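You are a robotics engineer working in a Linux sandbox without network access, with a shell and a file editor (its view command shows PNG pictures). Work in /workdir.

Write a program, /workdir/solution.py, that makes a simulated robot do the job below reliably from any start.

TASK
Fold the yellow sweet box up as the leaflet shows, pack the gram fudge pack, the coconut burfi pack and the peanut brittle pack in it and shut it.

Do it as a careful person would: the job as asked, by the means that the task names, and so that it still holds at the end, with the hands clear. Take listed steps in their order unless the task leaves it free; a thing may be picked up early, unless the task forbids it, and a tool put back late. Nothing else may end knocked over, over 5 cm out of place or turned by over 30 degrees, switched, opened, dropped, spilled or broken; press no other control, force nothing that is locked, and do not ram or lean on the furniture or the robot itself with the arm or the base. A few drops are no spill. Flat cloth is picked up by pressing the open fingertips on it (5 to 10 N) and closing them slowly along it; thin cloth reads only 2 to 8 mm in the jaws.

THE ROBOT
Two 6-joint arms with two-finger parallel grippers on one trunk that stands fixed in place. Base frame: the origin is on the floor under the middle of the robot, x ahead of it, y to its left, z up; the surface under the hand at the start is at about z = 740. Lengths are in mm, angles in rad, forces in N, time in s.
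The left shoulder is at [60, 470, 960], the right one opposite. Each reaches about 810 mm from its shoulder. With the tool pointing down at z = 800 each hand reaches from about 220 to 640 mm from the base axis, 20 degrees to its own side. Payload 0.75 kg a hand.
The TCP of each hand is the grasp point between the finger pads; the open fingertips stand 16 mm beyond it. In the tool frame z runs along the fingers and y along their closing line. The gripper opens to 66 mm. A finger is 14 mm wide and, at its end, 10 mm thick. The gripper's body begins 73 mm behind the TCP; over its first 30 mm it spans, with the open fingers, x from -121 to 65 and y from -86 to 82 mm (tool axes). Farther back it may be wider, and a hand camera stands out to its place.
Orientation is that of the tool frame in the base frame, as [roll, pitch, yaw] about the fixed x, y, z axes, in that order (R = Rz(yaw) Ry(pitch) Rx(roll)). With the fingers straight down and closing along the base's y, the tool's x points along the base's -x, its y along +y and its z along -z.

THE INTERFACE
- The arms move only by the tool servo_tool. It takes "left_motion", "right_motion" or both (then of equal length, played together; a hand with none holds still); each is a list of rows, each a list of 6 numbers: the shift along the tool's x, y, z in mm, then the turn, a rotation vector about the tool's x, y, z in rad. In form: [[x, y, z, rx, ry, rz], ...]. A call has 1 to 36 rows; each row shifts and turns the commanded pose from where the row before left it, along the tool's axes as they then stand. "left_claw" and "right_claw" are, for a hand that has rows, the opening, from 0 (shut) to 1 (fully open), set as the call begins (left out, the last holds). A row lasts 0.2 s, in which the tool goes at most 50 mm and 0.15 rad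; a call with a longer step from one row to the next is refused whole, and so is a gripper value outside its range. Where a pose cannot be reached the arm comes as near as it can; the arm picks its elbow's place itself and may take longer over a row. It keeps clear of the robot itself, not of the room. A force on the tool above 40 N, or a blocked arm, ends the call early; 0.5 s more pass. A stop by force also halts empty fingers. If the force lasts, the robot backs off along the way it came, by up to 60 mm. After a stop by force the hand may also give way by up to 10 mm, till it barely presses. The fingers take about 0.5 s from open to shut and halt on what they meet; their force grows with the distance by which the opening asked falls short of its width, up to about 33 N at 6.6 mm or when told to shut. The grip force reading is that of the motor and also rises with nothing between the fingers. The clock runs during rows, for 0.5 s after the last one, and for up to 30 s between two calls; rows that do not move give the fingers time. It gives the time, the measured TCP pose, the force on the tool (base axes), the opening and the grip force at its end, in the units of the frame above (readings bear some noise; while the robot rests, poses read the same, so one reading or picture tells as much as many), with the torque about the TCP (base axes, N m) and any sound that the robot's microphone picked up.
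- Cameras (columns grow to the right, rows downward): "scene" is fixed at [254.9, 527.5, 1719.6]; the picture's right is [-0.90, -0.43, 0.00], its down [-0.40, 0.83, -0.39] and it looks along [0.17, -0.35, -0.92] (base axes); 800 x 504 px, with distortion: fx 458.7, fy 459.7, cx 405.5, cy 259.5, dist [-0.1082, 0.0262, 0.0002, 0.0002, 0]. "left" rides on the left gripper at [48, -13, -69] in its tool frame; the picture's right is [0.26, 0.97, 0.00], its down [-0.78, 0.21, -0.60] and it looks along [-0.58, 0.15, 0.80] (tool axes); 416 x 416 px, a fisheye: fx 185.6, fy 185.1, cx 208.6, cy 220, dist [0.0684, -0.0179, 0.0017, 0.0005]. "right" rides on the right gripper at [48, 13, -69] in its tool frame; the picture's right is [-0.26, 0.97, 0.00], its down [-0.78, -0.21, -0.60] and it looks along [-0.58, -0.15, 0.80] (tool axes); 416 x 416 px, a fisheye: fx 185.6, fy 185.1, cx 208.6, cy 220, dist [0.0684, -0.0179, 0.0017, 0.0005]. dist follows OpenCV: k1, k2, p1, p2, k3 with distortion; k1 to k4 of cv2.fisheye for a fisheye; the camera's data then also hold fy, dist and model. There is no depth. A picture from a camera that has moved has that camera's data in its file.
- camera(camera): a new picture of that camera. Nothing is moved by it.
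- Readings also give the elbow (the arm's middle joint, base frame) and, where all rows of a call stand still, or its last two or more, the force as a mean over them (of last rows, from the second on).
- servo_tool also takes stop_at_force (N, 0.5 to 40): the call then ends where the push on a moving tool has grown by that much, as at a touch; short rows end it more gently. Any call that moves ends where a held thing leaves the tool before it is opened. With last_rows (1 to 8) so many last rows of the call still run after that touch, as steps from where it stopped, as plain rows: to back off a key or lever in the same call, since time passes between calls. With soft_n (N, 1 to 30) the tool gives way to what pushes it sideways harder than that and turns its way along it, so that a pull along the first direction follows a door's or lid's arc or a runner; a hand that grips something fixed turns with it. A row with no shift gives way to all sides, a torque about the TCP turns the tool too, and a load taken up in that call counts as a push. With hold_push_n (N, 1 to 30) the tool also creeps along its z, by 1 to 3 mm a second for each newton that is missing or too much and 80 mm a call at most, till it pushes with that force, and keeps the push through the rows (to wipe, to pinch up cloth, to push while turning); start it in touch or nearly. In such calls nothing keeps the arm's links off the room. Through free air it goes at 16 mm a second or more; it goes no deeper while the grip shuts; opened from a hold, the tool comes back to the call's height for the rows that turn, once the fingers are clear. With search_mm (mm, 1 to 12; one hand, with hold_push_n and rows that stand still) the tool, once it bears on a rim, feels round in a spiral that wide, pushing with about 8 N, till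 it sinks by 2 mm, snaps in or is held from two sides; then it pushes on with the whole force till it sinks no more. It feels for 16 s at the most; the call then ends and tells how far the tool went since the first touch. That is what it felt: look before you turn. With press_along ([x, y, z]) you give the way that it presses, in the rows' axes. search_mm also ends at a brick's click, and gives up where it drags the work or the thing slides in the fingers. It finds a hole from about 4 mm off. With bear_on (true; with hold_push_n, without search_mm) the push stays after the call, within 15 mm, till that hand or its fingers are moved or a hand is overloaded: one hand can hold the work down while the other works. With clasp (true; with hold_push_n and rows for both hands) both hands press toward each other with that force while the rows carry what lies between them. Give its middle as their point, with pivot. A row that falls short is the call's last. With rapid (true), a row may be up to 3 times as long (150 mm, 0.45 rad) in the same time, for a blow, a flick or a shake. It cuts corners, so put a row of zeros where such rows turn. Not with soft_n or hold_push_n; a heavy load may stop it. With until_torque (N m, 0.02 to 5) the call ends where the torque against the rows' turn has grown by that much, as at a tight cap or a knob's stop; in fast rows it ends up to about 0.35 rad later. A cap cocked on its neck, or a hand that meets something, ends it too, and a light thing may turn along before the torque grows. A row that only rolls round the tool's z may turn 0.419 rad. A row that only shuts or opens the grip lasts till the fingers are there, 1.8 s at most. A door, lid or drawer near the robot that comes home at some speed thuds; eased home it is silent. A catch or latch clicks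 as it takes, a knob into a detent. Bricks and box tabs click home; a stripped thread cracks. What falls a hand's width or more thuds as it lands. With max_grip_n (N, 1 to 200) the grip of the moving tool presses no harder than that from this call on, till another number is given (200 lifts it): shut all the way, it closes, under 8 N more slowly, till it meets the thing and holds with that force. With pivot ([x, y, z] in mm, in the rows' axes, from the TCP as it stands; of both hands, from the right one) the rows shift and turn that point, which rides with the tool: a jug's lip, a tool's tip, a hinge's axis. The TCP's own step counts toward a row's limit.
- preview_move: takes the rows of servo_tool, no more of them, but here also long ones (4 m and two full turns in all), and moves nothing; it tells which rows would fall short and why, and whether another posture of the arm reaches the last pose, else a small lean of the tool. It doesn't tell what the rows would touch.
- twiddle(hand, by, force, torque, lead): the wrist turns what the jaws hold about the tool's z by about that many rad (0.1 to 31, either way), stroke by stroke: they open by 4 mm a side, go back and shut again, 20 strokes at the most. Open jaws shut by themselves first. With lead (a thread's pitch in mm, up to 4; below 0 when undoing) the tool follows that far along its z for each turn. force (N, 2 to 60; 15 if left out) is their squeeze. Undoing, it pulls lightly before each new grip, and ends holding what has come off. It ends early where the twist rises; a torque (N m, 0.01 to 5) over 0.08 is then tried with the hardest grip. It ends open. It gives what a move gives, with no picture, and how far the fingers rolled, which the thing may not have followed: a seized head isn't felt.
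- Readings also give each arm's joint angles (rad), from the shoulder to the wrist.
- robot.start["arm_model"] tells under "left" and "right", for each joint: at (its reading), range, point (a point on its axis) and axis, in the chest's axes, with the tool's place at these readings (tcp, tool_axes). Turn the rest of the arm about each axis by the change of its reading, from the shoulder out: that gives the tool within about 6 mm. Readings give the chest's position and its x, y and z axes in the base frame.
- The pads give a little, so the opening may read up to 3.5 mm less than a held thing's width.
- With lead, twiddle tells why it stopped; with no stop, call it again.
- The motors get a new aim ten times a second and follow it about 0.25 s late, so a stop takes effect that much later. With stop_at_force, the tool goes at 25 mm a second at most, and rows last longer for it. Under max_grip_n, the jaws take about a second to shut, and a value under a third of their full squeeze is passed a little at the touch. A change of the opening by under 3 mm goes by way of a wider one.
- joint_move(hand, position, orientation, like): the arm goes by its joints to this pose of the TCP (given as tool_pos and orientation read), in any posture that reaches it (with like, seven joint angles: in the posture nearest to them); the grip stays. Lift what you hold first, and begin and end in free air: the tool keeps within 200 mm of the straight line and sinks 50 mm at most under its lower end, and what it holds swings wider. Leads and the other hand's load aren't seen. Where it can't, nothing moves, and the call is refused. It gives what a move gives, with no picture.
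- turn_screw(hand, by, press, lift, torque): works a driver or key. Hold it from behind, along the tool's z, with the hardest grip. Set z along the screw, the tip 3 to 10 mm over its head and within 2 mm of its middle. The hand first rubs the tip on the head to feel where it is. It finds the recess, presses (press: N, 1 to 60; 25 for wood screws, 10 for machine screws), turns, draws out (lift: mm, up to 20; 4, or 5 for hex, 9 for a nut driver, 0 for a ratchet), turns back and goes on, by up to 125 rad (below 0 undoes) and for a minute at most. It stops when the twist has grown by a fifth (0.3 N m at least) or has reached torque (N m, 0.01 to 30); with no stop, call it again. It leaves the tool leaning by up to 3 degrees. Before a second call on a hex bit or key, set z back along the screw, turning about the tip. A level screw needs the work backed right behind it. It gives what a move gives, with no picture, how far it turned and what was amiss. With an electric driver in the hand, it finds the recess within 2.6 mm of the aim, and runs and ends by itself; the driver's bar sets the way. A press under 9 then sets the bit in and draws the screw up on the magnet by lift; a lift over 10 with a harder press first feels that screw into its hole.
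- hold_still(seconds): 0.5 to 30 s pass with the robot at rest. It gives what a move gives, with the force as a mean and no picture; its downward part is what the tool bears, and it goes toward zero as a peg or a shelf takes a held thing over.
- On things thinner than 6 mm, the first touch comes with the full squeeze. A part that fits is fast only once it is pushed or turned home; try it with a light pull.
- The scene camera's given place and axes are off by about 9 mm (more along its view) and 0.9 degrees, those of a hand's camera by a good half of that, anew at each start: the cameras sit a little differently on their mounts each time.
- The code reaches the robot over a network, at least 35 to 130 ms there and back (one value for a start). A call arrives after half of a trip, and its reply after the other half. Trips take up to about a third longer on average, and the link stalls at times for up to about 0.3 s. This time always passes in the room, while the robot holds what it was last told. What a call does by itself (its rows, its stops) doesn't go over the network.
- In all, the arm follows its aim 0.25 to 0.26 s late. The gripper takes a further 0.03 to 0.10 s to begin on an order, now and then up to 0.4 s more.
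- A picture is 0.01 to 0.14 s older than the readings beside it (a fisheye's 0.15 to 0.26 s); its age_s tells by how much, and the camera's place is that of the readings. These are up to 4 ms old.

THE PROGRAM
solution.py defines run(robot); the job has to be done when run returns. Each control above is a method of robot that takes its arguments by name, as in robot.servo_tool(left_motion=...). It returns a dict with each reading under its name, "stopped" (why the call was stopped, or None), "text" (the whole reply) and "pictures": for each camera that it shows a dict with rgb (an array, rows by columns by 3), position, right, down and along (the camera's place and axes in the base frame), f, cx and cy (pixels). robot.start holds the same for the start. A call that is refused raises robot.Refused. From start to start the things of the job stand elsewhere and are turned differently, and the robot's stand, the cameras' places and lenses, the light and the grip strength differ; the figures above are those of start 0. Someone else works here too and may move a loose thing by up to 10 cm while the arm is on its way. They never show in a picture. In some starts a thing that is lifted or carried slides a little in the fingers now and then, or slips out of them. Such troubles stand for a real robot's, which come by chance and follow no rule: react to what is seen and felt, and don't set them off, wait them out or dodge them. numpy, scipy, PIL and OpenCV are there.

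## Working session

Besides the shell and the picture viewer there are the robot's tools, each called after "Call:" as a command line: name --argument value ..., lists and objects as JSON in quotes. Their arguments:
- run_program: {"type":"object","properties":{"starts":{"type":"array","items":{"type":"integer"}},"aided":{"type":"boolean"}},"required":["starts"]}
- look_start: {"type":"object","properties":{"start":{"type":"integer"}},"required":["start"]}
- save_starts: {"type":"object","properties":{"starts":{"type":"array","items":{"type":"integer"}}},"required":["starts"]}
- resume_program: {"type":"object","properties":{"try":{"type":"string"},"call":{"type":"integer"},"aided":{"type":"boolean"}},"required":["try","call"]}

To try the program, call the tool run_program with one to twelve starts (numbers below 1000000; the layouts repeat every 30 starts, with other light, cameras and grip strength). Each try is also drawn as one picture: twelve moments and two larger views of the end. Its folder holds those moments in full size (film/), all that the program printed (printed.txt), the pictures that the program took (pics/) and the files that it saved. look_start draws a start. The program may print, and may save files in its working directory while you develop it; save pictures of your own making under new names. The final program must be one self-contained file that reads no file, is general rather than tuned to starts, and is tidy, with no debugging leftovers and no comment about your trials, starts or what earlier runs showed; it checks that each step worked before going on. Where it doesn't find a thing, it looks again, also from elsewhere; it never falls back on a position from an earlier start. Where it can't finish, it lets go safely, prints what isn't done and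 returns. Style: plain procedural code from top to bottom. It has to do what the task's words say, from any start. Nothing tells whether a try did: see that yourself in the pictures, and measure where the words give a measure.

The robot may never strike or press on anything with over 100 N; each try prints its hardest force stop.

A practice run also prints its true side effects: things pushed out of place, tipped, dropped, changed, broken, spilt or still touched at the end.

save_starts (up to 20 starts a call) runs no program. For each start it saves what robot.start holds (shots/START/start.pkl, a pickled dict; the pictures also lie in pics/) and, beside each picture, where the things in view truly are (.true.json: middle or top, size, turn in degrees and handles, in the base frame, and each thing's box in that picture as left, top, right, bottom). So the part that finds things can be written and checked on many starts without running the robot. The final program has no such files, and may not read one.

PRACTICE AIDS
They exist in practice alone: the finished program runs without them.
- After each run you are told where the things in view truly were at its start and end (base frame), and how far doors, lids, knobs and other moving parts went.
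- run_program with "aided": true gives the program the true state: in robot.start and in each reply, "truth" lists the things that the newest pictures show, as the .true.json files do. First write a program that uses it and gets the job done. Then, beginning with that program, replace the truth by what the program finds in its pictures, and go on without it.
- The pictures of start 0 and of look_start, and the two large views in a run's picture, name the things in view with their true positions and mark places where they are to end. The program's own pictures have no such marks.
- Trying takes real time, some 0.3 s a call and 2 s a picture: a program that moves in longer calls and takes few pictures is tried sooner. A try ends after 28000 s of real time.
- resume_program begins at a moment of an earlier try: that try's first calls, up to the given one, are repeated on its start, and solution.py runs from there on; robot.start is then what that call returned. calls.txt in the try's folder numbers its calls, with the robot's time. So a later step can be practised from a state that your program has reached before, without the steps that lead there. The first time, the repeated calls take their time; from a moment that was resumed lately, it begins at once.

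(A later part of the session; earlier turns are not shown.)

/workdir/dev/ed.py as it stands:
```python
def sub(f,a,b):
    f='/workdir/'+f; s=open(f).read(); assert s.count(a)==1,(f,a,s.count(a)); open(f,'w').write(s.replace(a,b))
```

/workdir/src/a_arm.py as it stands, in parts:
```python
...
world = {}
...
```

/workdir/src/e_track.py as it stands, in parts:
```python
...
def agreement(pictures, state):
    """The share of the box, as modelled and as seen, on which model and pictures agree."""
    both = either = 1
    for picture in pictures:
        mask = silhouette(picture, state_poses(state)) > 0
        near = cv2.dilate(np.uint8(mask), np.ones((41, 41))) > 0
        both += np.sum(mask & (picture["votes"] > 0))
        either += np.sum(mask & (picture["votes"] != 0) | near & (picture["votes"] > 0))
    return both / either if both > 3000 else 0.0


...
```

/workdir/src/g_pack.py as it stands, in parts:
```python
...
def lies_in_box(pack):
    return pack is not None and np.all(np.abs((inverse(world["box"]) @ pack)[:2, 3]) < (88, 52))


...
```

```bash
cd /workdir && cat src/g_pack.py src/c_survey.py src/d_box.py; cat dev/h.py; cat b
```

```text
# ---------------------------------------------------------------- packing

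HOLD = 56.0
PLATFORM_EDGE, PLATFORM_TOP = 202.0, 845.0
HAND_BODY = np.array([(x, s * y, z) for s in (-1, 1) for x, y, z in (
    (20, 86, -73), (-20, 86, -73), (65, 30, -70), (65, 30, -105), (-121, 25, -75), (-121, 25, -130), (30, 35, -200))])


def pack_grasp(tilt=0, shift=22, skew=0, side=0):
    """The tool pose on a pack, in the pack's frame; the hand leans along the pack, and a little across if it must."""
    axes = rotation(leaning(skew, 90) * np.radians(side)) @ tool_axes(leaning(skew, tilt), leaning(skew + 90, 90))
    return tool_at((shift, 0, -4 + HOLD / 2 * abs(sind(side))), axes, (7, 0, TIP))


def both_ways(pack):
    return pack, pack @ pose(axes=rot_z(np.pi))


def within_reach(hand, grasp, room=0.04):
    """Whether a hand can come to a grasp and leave it, its body clear of platform, box and leaflet."""
    way = [grasp, raised(grasp, 60), *between(grasp, grasp @ pose((0, 0, -90)), 3)]
    body = np.vstack([apply(p, HAND_BODY) for p in way])
    on_platform = (body[:, 0] < PLATFORM_EDGE) & (body[:, 2] < PLATFORM_TOP)
    in_box = np.all(np.abs(apply(inverse(world["box"]), body)) < (112, 78, 88), axis=1)
    return not np.any(on_platform | in_box) and leaflet_gap(body) > 10 and room_in_joints(hand, way) > room


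def upright_ways(pack):
    """The ways round in which the left hand can take a pack upright."""
    return [way for way in both_ways(pack) if within_reach("left", way @ pack_grasp())]


def rest_place(hand):
    """Where a hand waits on its way between the tray and the box."""
    return downward(hand, apply(world["box"], (150, -130, 220)) if hand == "left" else PARK[hand])


def holding(hand):
    return PACK[2] - 6 < gap(hand) < PACK[1] + 6


def take(hand, name, pack, grasp):
    """Goes to a pack, looks where it is by now (twice, for the glare) and lifts it. Returns whether it is held."""
    swing(hand, rest_place(hand))
    pictures, before = [], pack @ grasp @ pose((0, 0, -90))
    for view in (pose((0, -45 * SIDE[hand], 25)) @ before, before):
        if view is before or room_in_joints(hand, [view]) > 0:
            swing(hand, view, grip=HOLD + 4)
            pictures.append(look(hand))
    world["packs"][name] = seen = find_pack(pictures, name, pack)
    if seen is None or np.linalg.norm((seen - pack)[:2, 3]) > 25:
        return False
    goal = max(both_ways(seen), key=lambda p: p[:, 0] @ pack[:, 0]) @ grasp
    if not within_reach(hand, goal, 0):
        return False
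    move(hand, goal @ pose((0, 0, -35)))
    settle(hand)
    if move(hand, goal, step=8):
        set_grip(hand, 0)
    move(hand, raised(goal, 60), step=15, carrying=True)
    world["packs"][name] = None
    return holding(hand)


def plan_handover(name, spots):
    """The hand and the least slanted grasp that can take a pack to a spot where the left hand can take it upright."""
    options = sorted(((tilt / 48 + abs(side) / 4 + abs(skew) / 10 - shift / 24, tilt, shift, skew, side)
                      for tilt in range(0, 49, 6) for shift in (0, -12, -24)
                      for skew in (0, -15, 15) for side in (0, -6, 6, -12, 12)))
    for (_, tilt, shift, skew, side), hand, pack in product(options, HANDS, both_ways(world["packs"][name])):
        grasp, level = pack_grasp(tilt, shift, skew, side), pack_grasp(tilt, shift)
        for spot, turn in product(spots, (0, 25, 45)) if within_reach(hand, pack @ grasp, 0.02) else ():
            there = flat_pose(*spot, heading_from(hand, spot) + turn, TABLE + PACK[2] / 2)
            if within_reach(hand, there @ level, 0.02) and upright_ways(there):
                return hand, pack, grasp, there, there @ level
    raise Trouble(f"the {name} pack lies out of reach")


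def lay_down(hand, name, there, release):
    if swing(hand, raised(release, 60), carrying=True):
        move(hand, raised(release, 15))
        settle(hand)
        move(hand, release, step=5)
        set_grip(hand, HOLD + 4)
        move(hand, release @ pose((0, 0, -90)))
        world["packs"][name] = there


def bring_nearer(name, spots):
    hand, pack, grasp, there, release = plan_handover(name, spots)
    if take(hand, name, pack, grasp):
        lay_down(hand, name, there, release)
    swing(hand, rest_place(hand), grip=OPENING)


def in_slot(slot, x, y, height):
    """The tool pose that holds a pack over the box's floor, leaning away from the side wall and the lid."""
    lean = rot_y(np.radians(-15 * slot)) @ rot_z(-np.pi / 2)
    return world["box"] @ pose((x, y, CARD + PACK[2] / 2 + height), lean) @ pack_grasp(-4)


def lower_pack(name, slot):
    """Looks how the pack sits in the jaws and sets it down, with room left for the tuck flap at the front wall.

    Returns False, with the pack still in the jaws, if it meets something on its way into the box."""
    picture = look("left")
    held = true_pose("left") @ inverse(pack_grasp())
    y = np.clip(lengthwise_shift([picture], [pack_colour(picture, name)], held), -18, 14)
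    others = [(inverse(world["box"]) @ pack)[0, 3] for pack in world["packs"].values() if lies_in_box(pack)]
    x = 51 * slot if slot else np.clip(sum(others) / 2, -10, 10)
    move("left", in_slot(0, 0, y, 85))
    settle("left")
    move("left", in_slot(slot, x - 21 * slot, y, 50), in_slot(slot, x - 4 * slot, y + 3, 28), step=12)
    if true_pose("left")[2, 3] > in_slot(0, 0, 0, 50)[2, 3]:
        move("left", in_slot(0, 0, -3, 100), step=12)
        return False
    settle("left")
    move("left", in_slot(slot, x, y + 4, 8 if slot else 17), step=5)
    set_grip("left", PACK[1] + 8)
    move("left", in_slot(slot, x - 9 * slot, y, 40), in_slot(0, 0, -3, 100), step=12)
    return True


def put_in(name, slot):
    """Puts a pack in the box on the left (-1), on the right (1) or between the two. Returns False if it is too far."""
    above = in_slot(0, 0, -3, 100)
    clear, aside = (pose(apply(world["box"], spot), above[:3, :3]) for spot in ((160, -150, 170), (30, -100, 150)))
    packs = upright_ways(world["packs"][name])
    if not packs:
        return False
    pack = min(packs, key=lambda p: np.abs(joints_for("left", p @ pack_grasp()) - joints_for("left", above)).max())
    if not take("left", name, pack, pack_grasp()):
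        swing("left", rest_place("left"), grip=OPENING)
        return True
    swing("left", clear)
    move("left", aside, above)
    blocked = holding("left") and not lower_pack(name, slot)
    move("left", aside)
    if blocked:
        move("left", clear)
        lay_down("left", name, pack, pack @ pack_grasp())
        swing("left", rest_place("left"), grip=OPENING)
        observe()
    return True


def lies_in_box(pack):
    return pack is not None and np.all(np.abs((inverse(world["box"]) @ pack)[:2, 3]) < (88, 52))


# ---------------------------------------------------------------- shutting

def bend_tuck(peak=105):
    """Takes the tuck flap by its edge and folds it square; the spring left in it will hold the lid shut."""
    now = angle("tuck")

    def grasp(a):
        return folded(crease("tuck"), a) @ tool_at((48, 0, 0), tool_axes((-1, 0, 0), -UP), (0, 0, 7))

    move("left", raised(aimed_pose("left"), 100))
    swing("left", grasp(now) @ pose((0, 0, -55)), grip=46)
    settle("left")
    move("left", grasp(now), step=8)
    set_grip("left", 0)
    if gap("left") > 0.9:
        move("left", *map(grasp, np.linspace(now, peak, 22)))
        pause(3)
        move("left", *map(grasp, np.linspace(peak, 58, 9)))
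    set_grip("left", 46)
    move("left", aimed_pose("left") @ pose((0, 0, -90)))
    observe(tuck=46, lid=3)


def shut_lid(bent=114):
    """One finger bends the tuck flap in, the other lies on the lid, and together they lead both into the box.

    If the lid catches on something, the hand goes back the way it came."""
    frame = crease("lid", 0, back=90)
    frame[:3, 3] = crease("lid")[:3, 3]
    start = angle("lid") + angle("back") - 90

    def on_tuck(lid, tuck):
        return apply(folded(folded(np.eye(4), lid) @ pose((119.8, 0, 0)), tuck), (43, 0, -CARD / 2))

    def fork(point, lean, width):
        axes = rot_y(-np.radians(lean)) @ tool_axes((-1, 0, 0), (0, 0, -1))
        return frame @ tool_at(point, axes, (0, -width / 2, TIP))

    closed = fork((CARD / 2, 0, 62 + OPENING + 8), 0, OPENING)
    if start < 68:
        way = [fork(on_tuck(start, a) + (PAD * max(0, cosd(a)), 0, 0), 0, OPENING)
               for a in np.linspace(angle("tuck"), bent, 12)]
        move("left", raised(aimed_pose("left"), 80))
        swing("left", raised(way[0], 45), grip=OPENING)
        move("left", raised(way[0], 15))
        settle("left")
        move("left", *way, step=6)
        for lid in np.linspace(start, 72, 9):
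            lean = np.interp(lid, (min(start, 50), 58, 72), (0, 20, 30))
            point = on_tuck(lid, bent)
            width = (apply(inverse(folded(np.eye(4), lid)), point)[2] + CARD / 2) / cosd(lid - lean)
            way.append(fork(point, lean, width))
            if not move("left", way[-1], grip=width, step=8) or np.linalg.norm(miss_of("left")) > 12.5:
                move("left", *way[::-1], raised(way[0], 45), grip=OPENING, step=8)
                observe(lid=8, tuck=55)
                return
    else:
        swing("left", raised(closed, 70), grip=OPENING)
    move("left", raised(closed, 12), grip=OPENING, step=6)
    move("left", raised(closed, -3), step=4)
    press("left", -4 * UP, (0, OPENING / 2, TIP))
    pause(10)
    let_up("left", 90)
    observe(lid=90, tuck=90)


# ---------------------------------------------------------------- looking round

PARK = {"left": (250, 640, 980), "right": (330, -200, 980)}


def downward(hand, position, tilt=0.0):
    """The tool pose at a position with the fingers down, tilted away from the shoulder."""
    heading = heading_from(hand, position)
    return pose(position, tool_axes(leaning(heading, tilt), leaning(heading + 90, 90)))


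def heading_from(hand, point):
    return np.degrees(np.arctan2(*(np.asarray(point)[:2] - world["shoulder"][hand][:2])[::-1]))


def distance_from(hand, point):
    return np.linalg.norm(np.asarray(point)[:2] - world["shoulder"][hand][:2])


def park(hand):
    for _ in range(3):
        if swing(hand, downward(hand, PARK[hand]), grip=OPENING):
            return


def survey_poses(hand, count):
    """Poses that differ widely in every joint and from which the hand's camera sees the blank."""
    middle = apply(flat_pose(*world["place"]), (0, 40, 0))
    low, high = {"left": ((290, -150, 110), (500, 170, 190)), "right": ((280, -330, 120), (450, -60, 190))}[hand]
    random, options = np.random.default_rng(0), []
    while len(options) < 150:
        position = random.uniform(low, high) + [0, middle[1], TABLE]
        along = leaning(random.uniform(0, 360), random.uniform(0, 40 if hand == "left" else 50))
        p = pose(position, tool_axes(along, leaning(random.uniform(0, 360), 90)))
        q = joints_for(hand, p)
        tool, _, wrist = arm_points(hand, q)
        camera = p @ world["mount"][hand]
        if (np.allclose(tool, p, atol=0.01) and np.all(q > JOINT_LOW + 0.1) and np.all(q < JOINT_HIGH - 0.1)
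                and q[4] > 0.3 and abs(q[3]) < 1.1 and abs(q[5]) < 1.9 and 230 < wrist[0] < 580
                and apply(p, (-121, 0, -100))[0] < 570 and unit(middle - camera[:3, 3]) @ camera[:3, 2] > 0.85):
            options.append(q)
    options, chosen = np.array(options), [world["aim"][hand]]
    spread = options.std(0)
    for _ in range(count):
        distances = np.linalg.norm((options[:, None] - np.array(chosen)) / spread, axis=2).min(1)
        chosen.append(options[distances.argmax()])
    return [forward(hand, q) for q in sorted(chosen[1:], key=lambda q: q[5])]


def search_blank(pictures):
    """Finds the flat blank; where these pictures do not show it, looks from above with the left hand."""
    for position in (None, (380, 330, 1080), (430, 200, 1080)):
        if position:
            swing("left", downward("left", position))
            pictures = [look("left"), look("scene")]
        *place, score = find_blank(pictures)
        if score > 0.6:
            return np.array(place)
    raise Trouble("the flat box was not found")


def table_edge(pictures):
    """The x at which the wooden table begins, or 0 if it reaches up to the robot."""
    xs = np.arange(222, 380, 2.0)
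    rgb = np.hstack([top_view(picture, picture["smooth"], xs, np.arange(-100, 560, 6.0)) for picture in pictures])
    red, blue = rgb[..., 0], rgb[..., 2]
    brown = np.ma.masked_where((red < 60) | (yellowness(rgb) > 0.3), np.log((red + 10) / (blue + 10)))
    step = np.ma.median(brown[5:] - brown[:-5], axis=1).filled(0)
    return xs[step.argmax() + 4] if step.max() > 0.04 else 0.0


def leaflet_foot(pictures):
    """The x at which the white leaflet stands on the table, behind the blank."""
    xs, feet = np.arange(560, 840, 1.0), []
    for picture in pictures:
        blue = np.log(top_view(picture, picture["smooth"], xs, np.arange(20, 380, 4.0))[..., 2] + 10)
        step = np.median(blue[8:] - blue[:-8], axis=1)
        first = np.argmax(step > 0.5 * step.max())
        if step.max() > 0.35:
            feet.append(xs[first + step[first:first + 12].argmax() + 4])
    return np.median(feet) if feet else np.inf


def leaflet_gap(points):
    """How far these points stay in front of the leaflet, which leans back."""
    return np.min(world["leaflet"] + 0.55 * (points[:, 2] - TABLE) - points[:, 0])


def basket_edge(pictures):
    """The y at which the blue basket begins, on the left of the blank."""
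    ys, edges = np.arange(500, 900, 2.0), []
    for picture in pictures:
        red, _, blue = np.moveaxis(top_view(picture, picture["smooth"], np.arange(330, 520, 4.0), ys), -1, 0)
        on_basket = ys[np.mean(blue > 1.5 * red + 8, axis=0) > 0.5]
        if len(on_basket) > 7:
            edges.append(on_basket[0])
    return np.percentile(edges, 20) if edges else np.inf


def survey():
    """Finds the blank, looks at it from many sides and so learns where hands and cameras truly are."""
    start = {name: prepare(picture, name) for name, picture in world["robot"].start["pictures"].items()}
    world["given"] = {h: inverse(read_pose(h)) @ given_camera(start[h]) for h in HANDS}
    world["given"]["scene"] = given_camera(start["scene"])
    world["mount"], fingers = dict(world["given"]), []
    for hand in HANDS:
        shift, edges = find_fingers(start[hand], world["given"][hand])
        world["mount"][hand] = pose(shift) @ world["given"][hand]
        fingers.append((start[hand], edges))
    for _ in range(3):
        swing("left", downward("left", (370, 380, 1070)))
        pictures = [look("left")]
        for hand in HANDS:
            park(hand)
        pictures.append(look("scene"))
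        world["place"] = search_blank(pictures)
        for hand, count in (("left", 8), ("right", 6)):
            for p in survey_poses(hand, count):
                swing(hand, p)
                pictures.append(look(hand))
            park(hand)
        if card_has_moved(pictures[1], look("scene")):
            continue
        fits = calibrate(pictures, fingers)
        if all(fits.count(hand) >= 4 for hand in HANDS):
            world["aim"] = {hand: true_joints(hand) for hand in HANDS}
            world.update(box=flat_pose(*world["place"]), fold=dict(FLAT), locked=set(CREASES),
                         edge=table_edge(pictures), leaflet=leaflet_foot(pictures), basket=basket_edge(pictures))
            return
    raise Trouble("the cameras could not be matched with the flat box")


def card_has_moved(before, after):
    """Whether the card has moved between two pictures of the scene camera."""
    xs, ys = np.arange(100, 800, 3.0), np.arange(-100, 700, 3.0)
    votes = [top_view(p, card_votes(p["smooth"]), xs, ys) for p in (before, after)]
    return np.sum(cv2.erode(np.uint8(votes[0] * votes[1] < -0.9), np.ones((2, 2)))) > 60


# ---------------------------------------------------------------- the box as a chain of panels

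def side_panels(side, s):
    corners = {
        "outer": [(97, -62.2), (169.5, -62.2), (169.5, 62.2), (97, 62.2)],
        "top": [(169.5, -59), (175.3, -59), (175.3, 59), (169.5, 59)],
        "inner": [(175.3, -59), (245.7, -56), (245.7, 56), (175.3, 59)],
        "front ear": [(94.1, -131.7), (128, -129.5), (151.2, -114.5), (151.2, -66), (94.1, -63.5)],
        "back ear": [(94.1, 63.5), (151.2, 66), (151.2, 115), (128, 130), (94.1, 132)],
        "wing": [(87.5, 137), (98, 137), (110, 141.5), (126.5, 153.5), (151.9, 185), (151.9, 226), (87.5, 249)]}
    parents = {"outer": "floor", "top": side + " outer", "inner": side + " top", "front ear": "front",
               "back ear": "back", "wing": "lid"}
    return {side + " " + name: (parents[name], (s * points[0][0], 0), (s, 0), np.array(points)[::s] * [s, 1])
            for name, points in corners.items()}


# name: parent, a point of the crease, the way the flat panel points from it, corners on the flat blank
PANELS = {
    "floor": (None, (0, 0), (1, 0), np.array([(-97, -61), (97, -61), (97, 61), (-97, 61)])),
    "front": ("floor", (0, -61), (0, -1), np.array([(-94.1, -133.2), (94.1, -133.2), (94.1, -61), (-94.1, -61)])),
    "back": ("floor", (0, 61), (0, 1), np.array([(-94.1, 61), (94.1, 61), (94.1, 133.8), (-94.1, 133.8)])),
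    "lid": ("back", (0, 133.8), (0, 1), np.array([(-87.5, 133.8), (87.5, 133.8), (87.5, 253.6), (-87.5, 253.6)])),
    "tuck": ("lid", (0, 253.6), (0, 1), np.array([
        (-83.7, 253.6), (83.7, 253.6), (83.7, 300), (79.5, 310.5), (73.5, 316.5), (63, 321.2), (-63, 321.2),
        (-73.5, 316.5), (-79.5, 310.5), (-83.7, 300)])),
    **side_panels("left", -1), **side_panels("right", 1)}


NAMES = list(PANELS)
CREASES = NAMES[1:]
FLAT = dict.fromkeys(CREASES, 0.0)
PARENTS = [NAMES.index(PANELS[name][0]) for name in CREASES]
QUARTER_TURNS = np.array([[turn_about(np.r_[point, CARD / 2], (out[1], -out[0], 0), a) for a in (90, -90)]
                          for _, point, out, _ in map(PANELS.get, CREASES)])


def panel_poses(box, angles):
    """For each panel, the pose that takes it from the flat blank to where it is."""
    angles, (plus, minus) = np.reshape(angles, (-1, 1, 1)), np.moveaxis(QUARTER_TURNS, 1, 0)
    turns = cosd(angles) * np.eye(4) + sind(angles) * (plus - minus) / 2 + (1 - cosd(angles)) * (plus + minus) / 2
    poses = [box]
    for parent, turn in zip(PARENTS, turns):
        poses.append(poses[parent] @ turn)
    return np.array(poses)


def crease(name, along=0.0, **folds):
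    """A frame on a crease: x the way the unfolded panel points, z to its inner side.

    It lies at the blank's coordinate along; folds replace the angles last seen."""
    parent, point, out, _ = PANELS[name]
    point, out = np.r_[point + along * np.abs(out[::-1]), CARD / 2], np.r_[out, 0.0]
    frame = pose(point, np.column_stack([out, np.cross(UP, out), UP]))
    return panel_poses(world["box"], [folds.get(n, world["fold"][n]) for n in CREASES])[NAMES.index(parent)] @ frame


def folded(frame, degrees):
    return frame @ pose(axes=rot_y(-np.radians(degrees)))


# ---------------------------------------------------------------- practice harness
import pickle, time, os, re, traceback
np.set_printoptions(precision=1, suppress=True, linewidth=220)
TR = {}; DEV = {'obs': 0}
def log(*a, **k):
    with open('log.txt', 'a') as f: print(*a, file=f, **k)
def short(n): return n.replace('yellow sweet box', 'box').replace('box ', '')
SKIP = ('f', 'where', 'trace', 'play', 'run', '<module>', '<lambda>', 'repeat', 'move', 'fold_box', 'job', 'dev_observe', 'dev_find', 'dev_survey', 'dev_wrap', '<dictcomp>', '<listcomp>')
def where():
    return '>'.join(f.name for f in traceback.extract_stack() if f.filename.endswith('solution.py') and f.name not in SKIP)
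def force(h): return np.array(world['reply'][h + '_ft_force'])
def trace(n, k, rep):
    world['reply'] = rep
    with open('trace.txt', 'a') as f:
        for h in HANDS:
            if h + '_motion' not in k: continue
            B = world['box']
            print(n, h[0], where(), len(k[h + '_motion']), 'tip', apply(inverse(B) @ true_pose(h), (0, 0, 16)), 'miss', (true_pose(h) - aimed_pose(h))[:3, 3] @ B[:3, :3], 'F', force(h) @ B[:3, :3], 'g', gap(h), angles(n - 1, True) if 'box' in TR else '', file=f)
class Counting:
    def __init__(s, r): s.r = r; s.n = 0; s.start = r.start; s.Refused = r.Refused; s.note(r.start)
    def note(s, rep):
        for t in rep.get('truth', []) or []: TR[short(t['name'])] = dict(t, n=s.n)
    def __getattr__(s, name):
        def f(**k):
            rep = getattr(s.r, name)(**k); s.n += 1; s.note(rep)
            if name == 'servo_tool' and 'box' in world: trace(s.n, k, rep)
            if rep.get('stopped'): log('  STOP', s.n, re.sub(r'stopped in |the commanded.*|\(the readings.*','',rep['stopped'])[:110], where())
            odd = [k for k in rep if not re.match(r'(time|left_|right_|chest|left joints|right joints|stopped|truth|text|pictures|taken|stops so far)', k)]
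            if odd: log('  KEY', s.n, [(k, str(rep[k])[:60]) for k in odd], where())
            return rep
        return f
def abbr(k): return ''.join(w[0] for w in k.split()) if k != 'lid' else k
def tbox():
    b = TR['box']; return flat_pose(b['centre'][0], b['centre'][1], b['yaw'])
def ebox(): return world['bias'] @ tbox()
def tname(n):
    side, _, rest = n.partition(' ')
    if n in ('front', 'back'): return n + ' wall'
    if n == 'tuck': return 'tuck flap'
    if n == 'lid': return n
    return side + ' ' + {'outer': 'outer wall', 'top': 'wall top', 'inner': 'inner wall', 'wing': 'lid wing'}.get(rest, rest)
def angles(n, fresh_only=False):
    s = ' '.join('%s=%.0f%s' % (abbr(k), TR[tname(k)]['now'], '' if TR[tname(k)]['n'] > n else '?') for k in CREASES if tname(k) in TR and abs(TR[tname(k)]['now']) > 2.5 and (TR[tname(k)]['n'] > n or not fresh_only))
    b = TR['box']; return s + (' | box %s yaw %s tilt %s' % ([int(v) for v in b['centre']], int(b['yaw']), b['tilt']) if b['n'] > n else '')
def save(name):
    w = {k: v for k, v in world.items() if k not in ('robot',)}
    w['reply'] = {k: v for k, v in w['reply'].items() if k != 'pictures'}
    pickle.dump((w, TR, world['robot'].n, DEV), open('ck_%s.pkl' % name, 'wb'))
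def load(robot, run, name):
    w, tr, n, dev = pickle.load(open('/workdir/runs/%s/ck_%s.pkl' % (run, name), 'rb'))
    world.update(w); TR.update(tr); DEV.update(dev); world['robot'] = Counting(robot); world['robot'].n = n
    if 'left_tool_pos' in robot.start:
        log('resume diff', np.array(robot.start['left_tool_pos']) - w['reply']['left_tool_pos'], np.array(robot.start['right_tool_pos']) - w['reply']['right_tool_pos'])
def bare(p): return {k: v for k, v in p.items() if k not in ('smooth', 'bright', 'yellow', 'votes', 'hidden', 'shade', 'edges', 'camera')}
def calib(): return {k: world[k] for k in ('offset', 'mount', 'shoulder')}
real_observe, real_find, real_survey, real_track, real_run, real_calibrate = observe, find_pack, survey, track, run, calibrate
def track(pictures, box, folds, worked):
    t = time.process_time(); s = real_track(pictures, box, folds, worked)
    DEV['tracks'].append('%.2f' % agreement(pictures, s)); DEV['cpu'] = time.process_time() - t
    DEV['last'] = dict(pics=[bare(p) for p in pictures], start=box, before=dict(folds), worked=dict(worked), locked=set(world['locked']), state=s, cal=calib())
    return s
def dev_observe(**expected):
    n0 = world['robot'].n; DEV['tracks'] = []; DEV['obs'] += 1; box0 = world['box']
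    try:
        return real_observe(**expected)
    finally:
        B = world['box']; F = world['fold']; txt = ''; o = dict(DEV.pop('last', {}), where=where())
        fresh = {n: TR.get(tname(n), {}).get('n', -1) > n0 for n in CREASES}; true = {n: TR.get(tname(n), {}).get('now', 0.0) for n in CREASES}
        if 'box' in TR and 'bias' in world:
            T = ebox(); o.update(box=T, fold=true, fresh=fresh, tilt=TR['box']['tilt'])
            txt = 'ERR %.0f %.0f %.0f' % (*(B - T)[:2, 3], wrap(yaw_of(B) - yaw_of(T))) + ''.join(' %s=%.0f/%.0f' % (abbr(k), F[k], true[k]) for k in CREASES if fresh[k] and abs(F[k] - true[k]) > 5.5) + (' TILT %s' % TR['box']['tilt'] if TR['box']['tilt'] > 1 else '')
        pickle.dump(o, open('obs_%02d.pkl' % DEV['obs'], 'wb'))
        log('%02d' % DEV['obs'], 'c%d' % world['robot'].n, 't%d' % world['reply']['time'], where().split('>')[-1], '(%.0f %.0f %.0f)' % (*B[:2, 3], yaw_of(B)),
            ' '.join('%s=%.0f' % (abbr(k), F[k]) for k in CREASES if k not in world['locked'] and abs(F[k]) > 3), 'A', ','.join(DEV['tracks']), txt)
        save('%02d' % DEV['obs'])
def dev_find(pictures, name, near=None):
    p = real_find(pictures, name, near); t = TR.get(name + ' pack'); txt = ''
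    if t and p is not None and 'bias' in world:
        T = world['bias'] @ flat_pose(*t['centre'][:2], t['yaw'], t['centre'][2])
        txt = 'ERR %.0f %.0f %.0f z %.0f tilt %s%s' % (*(p - T)[:2, 3], wrap(2 * (yaw_of(p) - yaw_of(T))) / 2, t['centre'][2], t['tilt'], '' if t['n'] > world['robot'].n - 6 else ' (old)')
    DEV['packs'] = DEV.get('packs', 0) + 1
    pickle.dump(dict(pics=[bare(q) for q in pictures], name=name, near=near, found=p, cal=calib(), truth=t, bias=world.get('bias'), box=world.get('box'), fold=world.get('fold')), open('pk_%02d.pkl' % DEV['packs'], 'wb'))
    log('  pack%02d' % DEV['packs'], 'c%d' % world['robot'].n, where().split('>')[-1], name.split()[0], None if p is None else '(%.0f %.0f %.0f)' % (*p[:2, 3], yaw_of(p)), txt)
    return p
real_shift = lengthwise_shift
def lengthwise_shift(pictures, colours, pack):
    s = real_shift(pictures, colours, pack)
    if pack[2, 3] > 800:
        DEV['held'] = DEV.get('held', 0) + 1
        t = [(np.linalg.norm(v['centre'] - pack[:3, 3]), k) for k, v in TR.items() if k.endswith(' pack')]
        true = apply(inverse(pack) @ world['bias'], TR[min(t)[1]]['centre']) if t and 'bias' in world else None
        log('  held c%d' % world['robot'].n, s, 'true', true)
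        pickle.dump(dict(pics=[bare(q) for q in pictures], pack=pack, cal=calib(), true=true, s=s), open('held_%02d.pkl' % DEV['held'], 'wb'))
    return s
def calibrate(pictures, fingers):
    pickle.dump(dict(pics=[bare(p) for p in pictures], fingers=[(bare(p), e) for p, e in fingers], world={k: world[k] for k in ('place', 'given', 'mount', 'offset', 'shoulder')}), open('cal.pkl', 'wb'))
    t = time.process_time(); r = real_calibrate(pictures, fingers)
    log('cal', {k: r.count(k) for k in set(r)}, 'cpu %.0f' % (time.process_time() - t), 'L', np.degrees(world['offset']['left']), 'R', np.degrees(world['offset']['right']))
    return r
def dev_survey():
    real_survey()
    if 'box' in TR:
        world['bias'] = flat_pose(*world['place']) @ inverse(tbox())
        log('place', world['place'], 'edge', world['edge'], 'leaflet', world['leaflet'], 'basket', world['basket'], 'true', TR['box']['centre'], TR['box']['yaw'])
observe, find_pack, survey = dev_observe, dev_find, dev_survey
def run(robot):
    try:
        real_run(Counting(robot))
    except Exception:
        log(traceback.format_exc()); raise
    log('END c%d t%d' % (world['robot'].n, world['reply']['time']), angles(-1) if 'box' in TR else '')
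def job(*steps):
    try:
        for s in steps: s()
    except Trouble as t:
        log('TROUBLE', t); print('TROUBLE', t)
    except Exception:
        log(traceback.format_exc()); raise
    log('END c%d t%d' % (world['robot'].n, world['reply']['time']), angles(-1) if 'box' in TR else '')
#!/bin/bash
cd /workdir; cat src/[a-y]_*.py dev/h.py "$@" > solution.py; python3 -c "import ast;ast.parse(open('/workdir/solution.py').read())"
```

```bash
cd /workdir && python3 - <<'E'
exec(open('dev/ed.py').read())
sub('src/e_track.py','''    """The share of the box, as modelled and as seen, on which model and pictures agree."""
''','''    """The share of the box on which model and pictures agree, with an allowance for what the packs in it hide."""
    packed = sum(pack is None or lies_in_box(pack) for pack in world["packs"].values())
''')
sub('src/e_track.py','return both / either if both > 3000 else 0.0','return both / either + 0.035 * packed if both > 3000 else 0.0')
E
awk 'length>120' src/*.py; cat dev/dry.py | head -60; time python3 dev/dry.py 24,6 n | grep -vFf tmp/d0.txt | tail -20
```

```text
"""kinematic dry run over the layouts: dry.py [starts]"""
import sys, pickle, traceback, glob, collections, numpy as np
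src=''.join(open(f).read() for f in sorted(glob.glob('/workdir/src/[a-y]_*.py')))
G={'__name__':'dry'}; exec(compile(src,'solution.py','exec'),G)
globals().update({k:v for k,v in G.items() if k!='__name__'})
L=pickle.load(open('/workdir/tmp/layouts.pkl','rb'))
w0,_,_=pickle.load(open('/workdir/runs/010_start0/ck_cal.pkl','rb'))
FEET={s:round((f-635)/50)*50+(630 if s==3 else 635) for s,f in pickle.load(open('/workdir/tmp/feet.pkl','rb')).items()}; FEET[24]=685
BLUE=pickle.load(open('/workdir/tmp/blue.pkl','rb'))
SKIP=('run','<module>','<lambda>','repeat','move','fold_box','<dictcomp>')
def where(): return '>'.join([f.name for f in traceback.extract_stack() if f.filename=='solution.py' and f.name not in SKIP][-3:])
def grid(x,y,z): return np.array(np.meshgrid(x,y,z)).reshape(3,-1).T
OPEN={}; REP=collections.defaultdict(dict); S={}
def body(hand):
    sy=-13 if hand=='left' else 13
    return {'rail':grid([-20,20],np.linspace(-86,86,9),[-103,-73]),'fish':grid([40,65],[sy-20,sy,sy+20],[-105,-70]),'d405':grid([-121,-105,-90,-75,-60,-40],[-25,0,25],[-130,-100,-75]),'finger':np.array([(x,y*(OPEN[hand]/2+5+0.3*(16-z)),z) for x in (-7,7) for y in (-1,1) for z in (16,-10,-40)]),'motor':grid([-30,30],[-35,35],[-230,-200,-160,-120])}
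DIST=[cv2.distanceTransform(np.uint8(CHART!=i),cv2.DIST_L2,3) for i in range(len(NAMES))]
def panel_dist(P,poses):
    best=(999,None)
    for i,T in enumerate(poses):
        Q=apply(inverse(T),P); ij=np.clip(Q[:,:2]+350.5,0,699).astype(int)
        best=min(best,(np.hypot(DIST[i][ij[:,0],ij[:,1]],Q[:,2]).min(),NAMES[i]))
    return best
def parts_of(h,q):
    p,el,wr=arm_points(h,q); parts={n:apply(p,v) for n,v in body(h).items()}
    parts['forearm']=np.array([el+(wr-el)*t+d for t in np.linspace(0,1,9) for d in 30*np.vstack([np.eye(3),-np.eye(3)])])
    return parts
def play(paths,grips=None,parts=1,carrying=False,**k):
    OPEN.update(grips or {}); wh=where()
    poses=panel_poses(world['box'],[world['fold'][n] for n in CREASES])
    for h,path in paths.items():
        S['rows']+=len(path)
        for i in list(range(0,len(path),2))+[len(path)-1]:
            q=path[i]; o=[x for x in HANDS if x!=h][0]
            O=np.vstack(list(parts_of(o,paths[o][min(i,len(paths[o])-1)] if o in paths else world['aim'][o]).values()))
            for n,P in parts_of(h,q).items():
                on=np.any([np.all(np.abs(apply(inverse(k),P)[:,:2])<(60,35),1) for k in S['packs'].values()],0) if n!='finger' or 'take' not in wh else 0
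                z=(P[:,2]-np.where(P[:,0]<190,833,740+22*on)).min()
                oo=np.linalg.norm(P[:,None]-O,axis=2).min(); checks=[(n+'/other',oo,25),(n+'/leaflet',leaflet_gap(np.vstack([P[P[:,1]<480],[0,0,740]])),15),(n+'/bluetray',np.min(np.where(P[:,1]>BLUE[S['s']],P[:,2]-790,99)),10)]
                if n!='finger' or wh.endswith('swing'):
                    d,pn=panel_dist(P,poses); checks+=[(n+'/ground',z,12)]+[(n+'/'+pn,d,10)]*('slide' not in wh and 'carry' not in wh)
                for key,val,lim in checks:
                    if val<lim: r=REP[h[0],wh,key]; r[S['s']]=min(r.get(S['s'],99),round(float(val)))
        q=np.array(path); room=min((q-JOINT_LOW).min(),(JOINT_HIGH-q).min())
        if room<0.03: r=REP[h[0],wh,'room']; r[S['s']]=min(r.get(S['s'],99),round(100*room))
        world['aim'][h]=path[-1]
    return True
def press(hand,force,spot=None):
    world['push'][hand]=np.asarray(force,float)
    if spot is not None: world['spot'][hand]=np.asarray(spot,float)
def observe(**expected):
    worked={named(k.replace('_',' ')):a for k,a in expected.items()}
    if 'overfold_back' in where(): worked['back']=89
    if where().endswith('seat_side'): world['clicks']+=1
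    if where().endswith('lift_front_wall'): world['box']=pose((15,0,0))@world['box']@pose(axes=rot_z(np.radians(-3)))
    if len(sys.argv)>2 and sys.argv[2]=='n':
        if where().endswith('fold_in') and facing()>0 and 'left front ear' in worked: worked.update(back=79,front=84)
        if where().endswith('carry_box') and facing()>0: worked.update({'left wing':80,'right wing':80,'back':89})
    world['fold'].update(worked); S['obs']+=1; S['seq'].append(where().split('>')[-1]+('(%.0f %.0f %.0f)'%(*world['box'][:2,3],yaw_of(world['box'])) if 'slide' in where() or 'carry' in where() else ''))
    return G['look_round'](0)
24 ok rows 4308 obs 36 s(328 320 -87) s(440 320 -87) c(360 210 65) c(400 340 -65) b(320 40) b(320 40)
6 ok rows 4493 obs 37 s(328 310 -87) s(440 310 -87) c(360 210 65) c(400 340 -65) b(320 40) b(320 60) b(320 60)
r move_box>slide_toward>slide fish/ground min 1 n 1 [24]
r move_box>slide_toward>slide room min 2 n 1 [24]
r hold_box>pin>set_down fish/ground min 9 n 1 [24]
l fold_side>fold_in fish/ground min 10 n 1 [24]
r slide_toward>pin>set_down room min 0 n 1 [6]
real	0m46.166s
user	0m46.244s
sys	0m0.123s
```

```bash
cd /workdir && ./b && mkdir -p tmp/src_072 && cp src/*.py tmp/src_072/ && ls runs | tail -3
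```

```text
071_start47
071_start49
071_start54
```

Call:
run_program --starts '[32,35,37,39,42,56,59,71,75,76,85,88]' --aided true

```text
start 32: the program ran to its end; ended at 2020 s after 1027 calls; force stops 1, the hardest at 40 N; side effects: none; picture: runs/072_start32/film.png
truly, at the start (base frame, mm): yellow sweet box middle [386.0, 340.0, 741.0], turned -61.0 degrees; gram fudge pack middle [434.0, -62.0, 753.0], turned 165.0 degrees; yellow sweet box inside top [389.0, 342.0, 742.0], turned -61.0 degrees; coconut burfi pack middle [412.0, -134.0, 753.0], turned 160.0 degrees; peanut brittle pack middle [389.0, -206.0, 753.0], turned 164.0 degrees; yellow sweet box right back ear middle [529.0, 281.0, 741.0], turned to 0.0 degrees (shut 90.0, open 0.0); yellow sweet box right outer wall middle [451.0, 224.0, 741.0], turned to 0.0 degrees (shut 90.0, open 0.0); yellow sweet box back wall middle [471.0, 388.0, 741.0], turned to -0.0 degrees (shut 90.0, open 0.0); yellow sweet box right wall top middle [470.0, 190.0, 741.0], turned to 0.0 degrees (shut 90.0, open 0.0); yellow sweet box right inner wall middle [489.0, 156.0, 741.0], turned to 0.0 degrees (shut 90.0, open 0.0); yellow sweet box right lid wing middle [611.0, 335.0, 741.0], turned to 0.0 degrees (shut 90.0, open 0.0); yellow sweet box right front ear middle [362.0, 187.0, 741.0], turned to -0.0 degrees (shut 90.0, open 0.0); yellow sweet box lid middle [554.0, 435.0, 741.0], turned to -0.0 degrees (shut 90.0, open 0.0); yellow sweet box front wall middle [301.0, 292.0, 741.0], turned to 0.0 degrees (shut 90.0, open 0.0); yellow sweet box left back ear middle [409.0, 493.0, 741.0], turned to 0.0 degrees (shut 90.0, open 0.0); small steel tray middle [412.0, -134.0, 744.0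], turned 163.0 degrees
truly, at the end (base frame, mm): orange t-shirt middle [339.0, 762.0, 778.0]; small steel tray middle [412.0, -134.0, 744.0], turned 163.0 degrees; yellow sweet box left wall top middle [367.0, 416.0, 814.0], turned to 94.7 degrees (shut 90.0, open 0.0); yellow sweet box left outer wall middle [366.0, 419.0, 778.0], turned to 89.7 degrees (shut 90.0, open 0.0); yellow sweet box left lid wing middle [371.0, 410.0, 784.0], turned to 89.9 degrees (shut 90.0, open 0.0); blue plastic basin middle [445.0, 757.0, 765.0], turned -90.0 degrees; yellow sweet box left inner wall middle [369.0, 413.0, 778.0], turned to 84.7 degrees (shut 90.0, open 0.0); checked towel middle [543.0, 765.0, 769.0]; yellow sweet box lid middle [407.0, 330.0, 812.0], turned to 91.0 degrees (shut 90.0, open 0.0); yellow sweet box tuck flap middle [354.0, 305.0, 776.0], turned to 88.5 degrees (shut 90.0, open 0.0); yellow sweet box front wall middle [349.0, 303.0, 777.0], turned to 85.2 degrees (shut 90.0, open 0.0); yellow sweet box back wall middle [462.0, 356.0, 778.0], turned to 91.1 degrees (shut 90.0, open 0.0)
truly, parts that move: yellow sweet box right back ear turns from 90 (shut) to 0 (open) degrees: 0 at the start, -62.7 to 145.8 on the way, 89.5 at the end; yellow sweet box right outer wall turns from 90 (shut) to 0 (open) degrees: 0 at the start, -3.5 to 91 on the way, 89.6 at the end; yellow sweet box back wall turns from 90 (shut) to 0 (open) degrees: -0 at the start, -0.1 to 91.1 on the way, 91.1 at the end; yellow sweet box right wall top turns from 90 (shut) to 0 (open) degrees: 0 at the start, -0.7 to 96.3 on the way, 92.5 at the end; yellow sweet box right inner wall turns from 90 (shut) to 0 (open) degrees: 0 at the start, 0 to 109.1 on the way, 87 at the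 end; yellow sweet box right lid wing turns from 90 (shut) to 0 (open) degrees: 0 at the start, 0 to 150 on the way, 89.2 at the end; yellow sweet box right front ear turns from 90 (shut) to 0 (open) degrees: -0 at the start, -12.9 to 164.6 on the way, 89.5 at the end; yellow sweet box lid turns from 90 (shut) to 0 (open) degrees: -0 at the start, -35.9 to 91 on the way, 91 at the end

start 35: the program ran to its end; ended at 1957 s after 991 calls; force stops 1, the hardest at 40 N; side effects: none; picture: runs/072_start35/film.png
truly, at the start (base frame, mm): yellow sweet box middle [298.0, 354.0, 741.0], turned -86.0 degrees; gram fudge pack middle [520.0, -9.0, 753.0], turned 126.0 degrees; yellow sweet box inside top [302.0, 354.0, 742.0], turned -86.0 degrees; coconut burfi pack middle [458.0, -51.0, 753.0], turned 121.0 degrees; peanut brittle pack middle [395.0, -92.0, 753.0], turned 125.0 degrees; yellow sweet box back wall middle [395.0, 360.0, 741.0], turned to -0.0 degrees (shut 90.0, open 0.0); yellow sweet box right back ear middle [402.0, 239.0, 741.0], turned to 0.0 degrees (shut 90.0, open 0.0); yellow sweet box right outer wall middle [307.0, 221.0, 741.0], turned to 0.0 degrees (shut 90.0, open 0.0); yellow sweet box left back ear middle [385.0, 482.0, 741.0], turned to 0.0 degrees (shut 90.0, open 0.0); yellow sweet box front wall middle [201.0, 347.0, 741.0], turned to 0.0 degrees (shut 90.0, open 0.0); yellow sweet box lid middle [491.0, 367.0, 741.0], turned to -0.0 degrees (shut 90.0, open 0.0); yellow sweet box left outer wall middle [289.0, 487.0, 741.0], turned to -0.0 degrees (shut 90.0, open 0.0); yellow sweet box right wall top middle [309.0, 182.0, 741.0], turned to 0.0 degrees (shut 90.0, open 0.0); yellow sweet box right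 lid wing middle [499.0, 253.0, 741.0], turned to 0.0 degrees (shut 90.0, open 0.0); yellow sweet box right front ear middle [210.0, 226.0, 741.0], turned to -0.0 degrees (shut 90.0, open 0.0); yellow sweet box left wall top middle [286.0, 526.0, 741.0], turned to 0.0 degrees (shut 90.0, open 0.0)
truly, at the end (base frame, mm): orange t-shirt middle [289.0, 812.0, 778.0]; yellow sweet box left wall top middle [394.0, 441.0, 814.0], turned to 94.9 degrees (shut 90.0, open 0.0); yellow sweet box left outer wall middle [393.0, 444.0, 778.0], turned to 89.7 degrees (shut 90.0, open 0.0); small steel tray middle [458.0, -51.0, 744.0], turned 124.0 degrees; yellow sweet box left lid wing middle [397.0, 434.0, 784.0], turned to 91.7 degrees (shut 90.0, open 0.0); yellow sweet box left inner wall middle [395.0, 438.0, 778.0], turned to 84.5 degrees (shut 90.0, open 0.0); blue plastic basin middle [395.0, 807.0, 765.0], turned -90.0 degrees; checked towel middle [493.0, 815.0, 769.0]; yellow sweet box lid middle [433.0, 355.0, 812.0], turned to 91.0 degrees (shut 90.0, open 0.0); yellow sweet box front wall middle [375.0, 328.0, 777.0], turned to 85.2 degrees (shut 90.0, open 0.0); yellow sweet box tuck flap middle [379.0, 331.0, 776.0], turned to 88.5 degrees (shut 90.0, open 0.0); yellow sweet box back wall middle [488.0, 381.0, 778.0], turned to 91.1 degrees (shut 90.0, open 0.0)
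truly, parts that move: yellow sweet box back wall turns from 90 (shut) to 0 (open) degrees: -0 at the start, -0 to 91.1 on the way, 91.1 at the end; yellow sweet box right back ear turns from 90 (shut) to 0 (open) degrees: 0 at the start, -70.6 to 150 on the way, 89.6 at the end; yellow sweet box right outer wall turns from 90 (shut) to 0 (open) degrees: 0 at the start, -1.1 to 90.7 on the way, 89.6 at the end; yellow sweet box left back ear turns from 90 (shut) to 0 (open) degrees: 0 at the start, -70.6 to 153.6 on the way, 89.6 at the end; yellow sweet box front wall turns from 90 (shut) to 0 (open) degrees: 0 at the start, 0 to 143.3 on the way, 85.2 at the end; yellow sweet box lid turns from 90 (shut) to 0 (open) degrees: -0 at the start, -38.6 to 91 on the way, 91 at the end; yellow sweet box left outer wall turns from 90 (shut) to 0 (open) degrees: -0 at the start, -1 to 91.6 on the way, 89.7 at the end; yellow sweet box right wall top turns from 90 (shut) to 0 (open) degrees: 0 at the start, -0.7 to 96.3 on the way, 92.3 at the end

start 37: the program ran to its end; ended at 2010 s after 964 calls; force stops 0; side effects: none; picture: runs/072_start37/film.png
truly, at the start (base frame, mm): yellow sweet box middle [414.0, 261.0, 741.0], turned -80.0 degrees; gram fudge pack middle [511.0, -73.0, 753.0], turned 157.0 degrees; yellow sweet box inside top [418.0, 262.0, 742.0], turned -80.0 degrees; coconut burfi pack middle [479.0, -141.0, 753.0], turned 152.0 degrees; peanut brittle pack middle [447.0, -208.0, 753.0], turned 156.0 degrees; small steel tray middle [479.0, -141.0, 744.0], turned 155.0 degrees; yellow sweet box right inner wall middle [451.0, 53.0, 741.0], turned to 0.0 degrees (shut 90.0, open 0.0); yellow sweet box front wall middle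 [318.0, 244.0, 741.0], turned to 0.0 degrees (shut 90.0, open 0.0); yellow sweet box right wall top middle [444.0, 91.0, 741.0], turned to 0.0 degrees (shut 90.0, open 0.0); yellow sweet box right front ear middle [341.0, 124.0, 741.0], turned to -0.0 degrees (shut 90.0, open 0.0); yellow sweet box right outer wall middle [438.0, 130.0, 741.0], turned to 0.0 degrees (shut 90.0, open 0.0); yellow sweet box left front ear middle [298.0, 364.0, 741.0], turned to -0.0 degrees (shut 90.0, open 0.0); yellow sweet box back wall middle [510.0, 278.0, 741.0], turned to -0.0 degrees (shut 90.0, open 0.0); yellow sweet box left outer wall middle [391.0, 393.0, 741.0], turned to 0.0 degrees (shut 90.0, open 0.0); yellow sweet box right back ear middle [530.0, 158.0, 741.0], turned to 0.0 degrees (shut 90.0, open 0.0); yellow sweet box left wall top middle [384.0, 431.0, 741.0], turned to 0.0 degrees (shut 90.0, open 0.0)
truly, at the end (base frame, mm): yellow sweet box left wall top middle [391.0, 442.0, 813.0], turned to 95.4 degrees (shut 90.0, open 0.0); small steel tray middle [479.0, -141.0, 744.0], turned 155.0 degrees; orange t-shirt middle [439.0, 762.0, 778.0]; yellow sweet box left outer wall middle [390.0, 445.0, 778.0], turned to 89.7 degrees (shut 90.0, open 0.0); yellow sweet box left lid wing middle [394.0, 436.0, 784.0], turned to 89.2 degrees (shut 90.0, open 0.0); yellow sweet box lid middle [430.0, 356.0, 812.0], turned to 91.0 degrees (shut 90.0, open 0.0); yellow sweet box front wall middle [371.0, 330.0, 777.0], turned to 85.2 degrees (shut 90.0, open 0.0); yellow sweet box tuck flap middle [376.0, 332.0, 776.0], turned to 88.5 degrees (shut 90.0, open 0.0); blue plastic basin middle [545.0, 757.0, 765.0], turned -90.0 degrees; yellow sweet box back wall middle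 [485.0, 381.0, 778.0], turned to 91.1 degrees (shut 90.0, open 0.0)
truly, parts that move: yellow sweet box right inner wall turns from 90 (shut) to 0 (open) degrees: 0 at the start, 0 to 109.3 on the way, 89.5 at the end; yellow sweet box front wall turns from 90 (shut) to 0 (open) degrees: 0 at the start, 0 to 146.2 on the way, 85.2 at the end; yellow sweet box right wall top turns from 90 (shut) to 0 (open) degrees: 0 at the start, -0.8 to 96.6 on the way, 90 at the end; yellow sweet box right front ear turns from 90 (shut) to 0 (open) degrees: -0 at the start, -18 to 164.1 on the way, 89.6 at the end; yellow sweet box right outer wall turns from 90 (shut) to 0 (open) degrees: 0 at the start, -4.6 to 90.8 on the way, 89.6 at the end; yellow sweet box left front ear turns from 90 (shut) to 0 (open) degrees: -0 at the start, -18 to 149 on the way, 89.5 at the end; yellow sweet box back wall turns from 90 (shut) to 0 (open) degrees: -0 at the start, -0 to 91.6 on the way, 91.1 at the end; yellow sweet box left outer wall turns from 90 (shut) to 0 (open) degrees: 0 at the start, 0 to 90.9 on the way, 89.7 at the end

start 39: the program ran to its end; ended at 1912 s after 943 calls; force stops 0; side effects: none; picture: runs/072_start39/film.png
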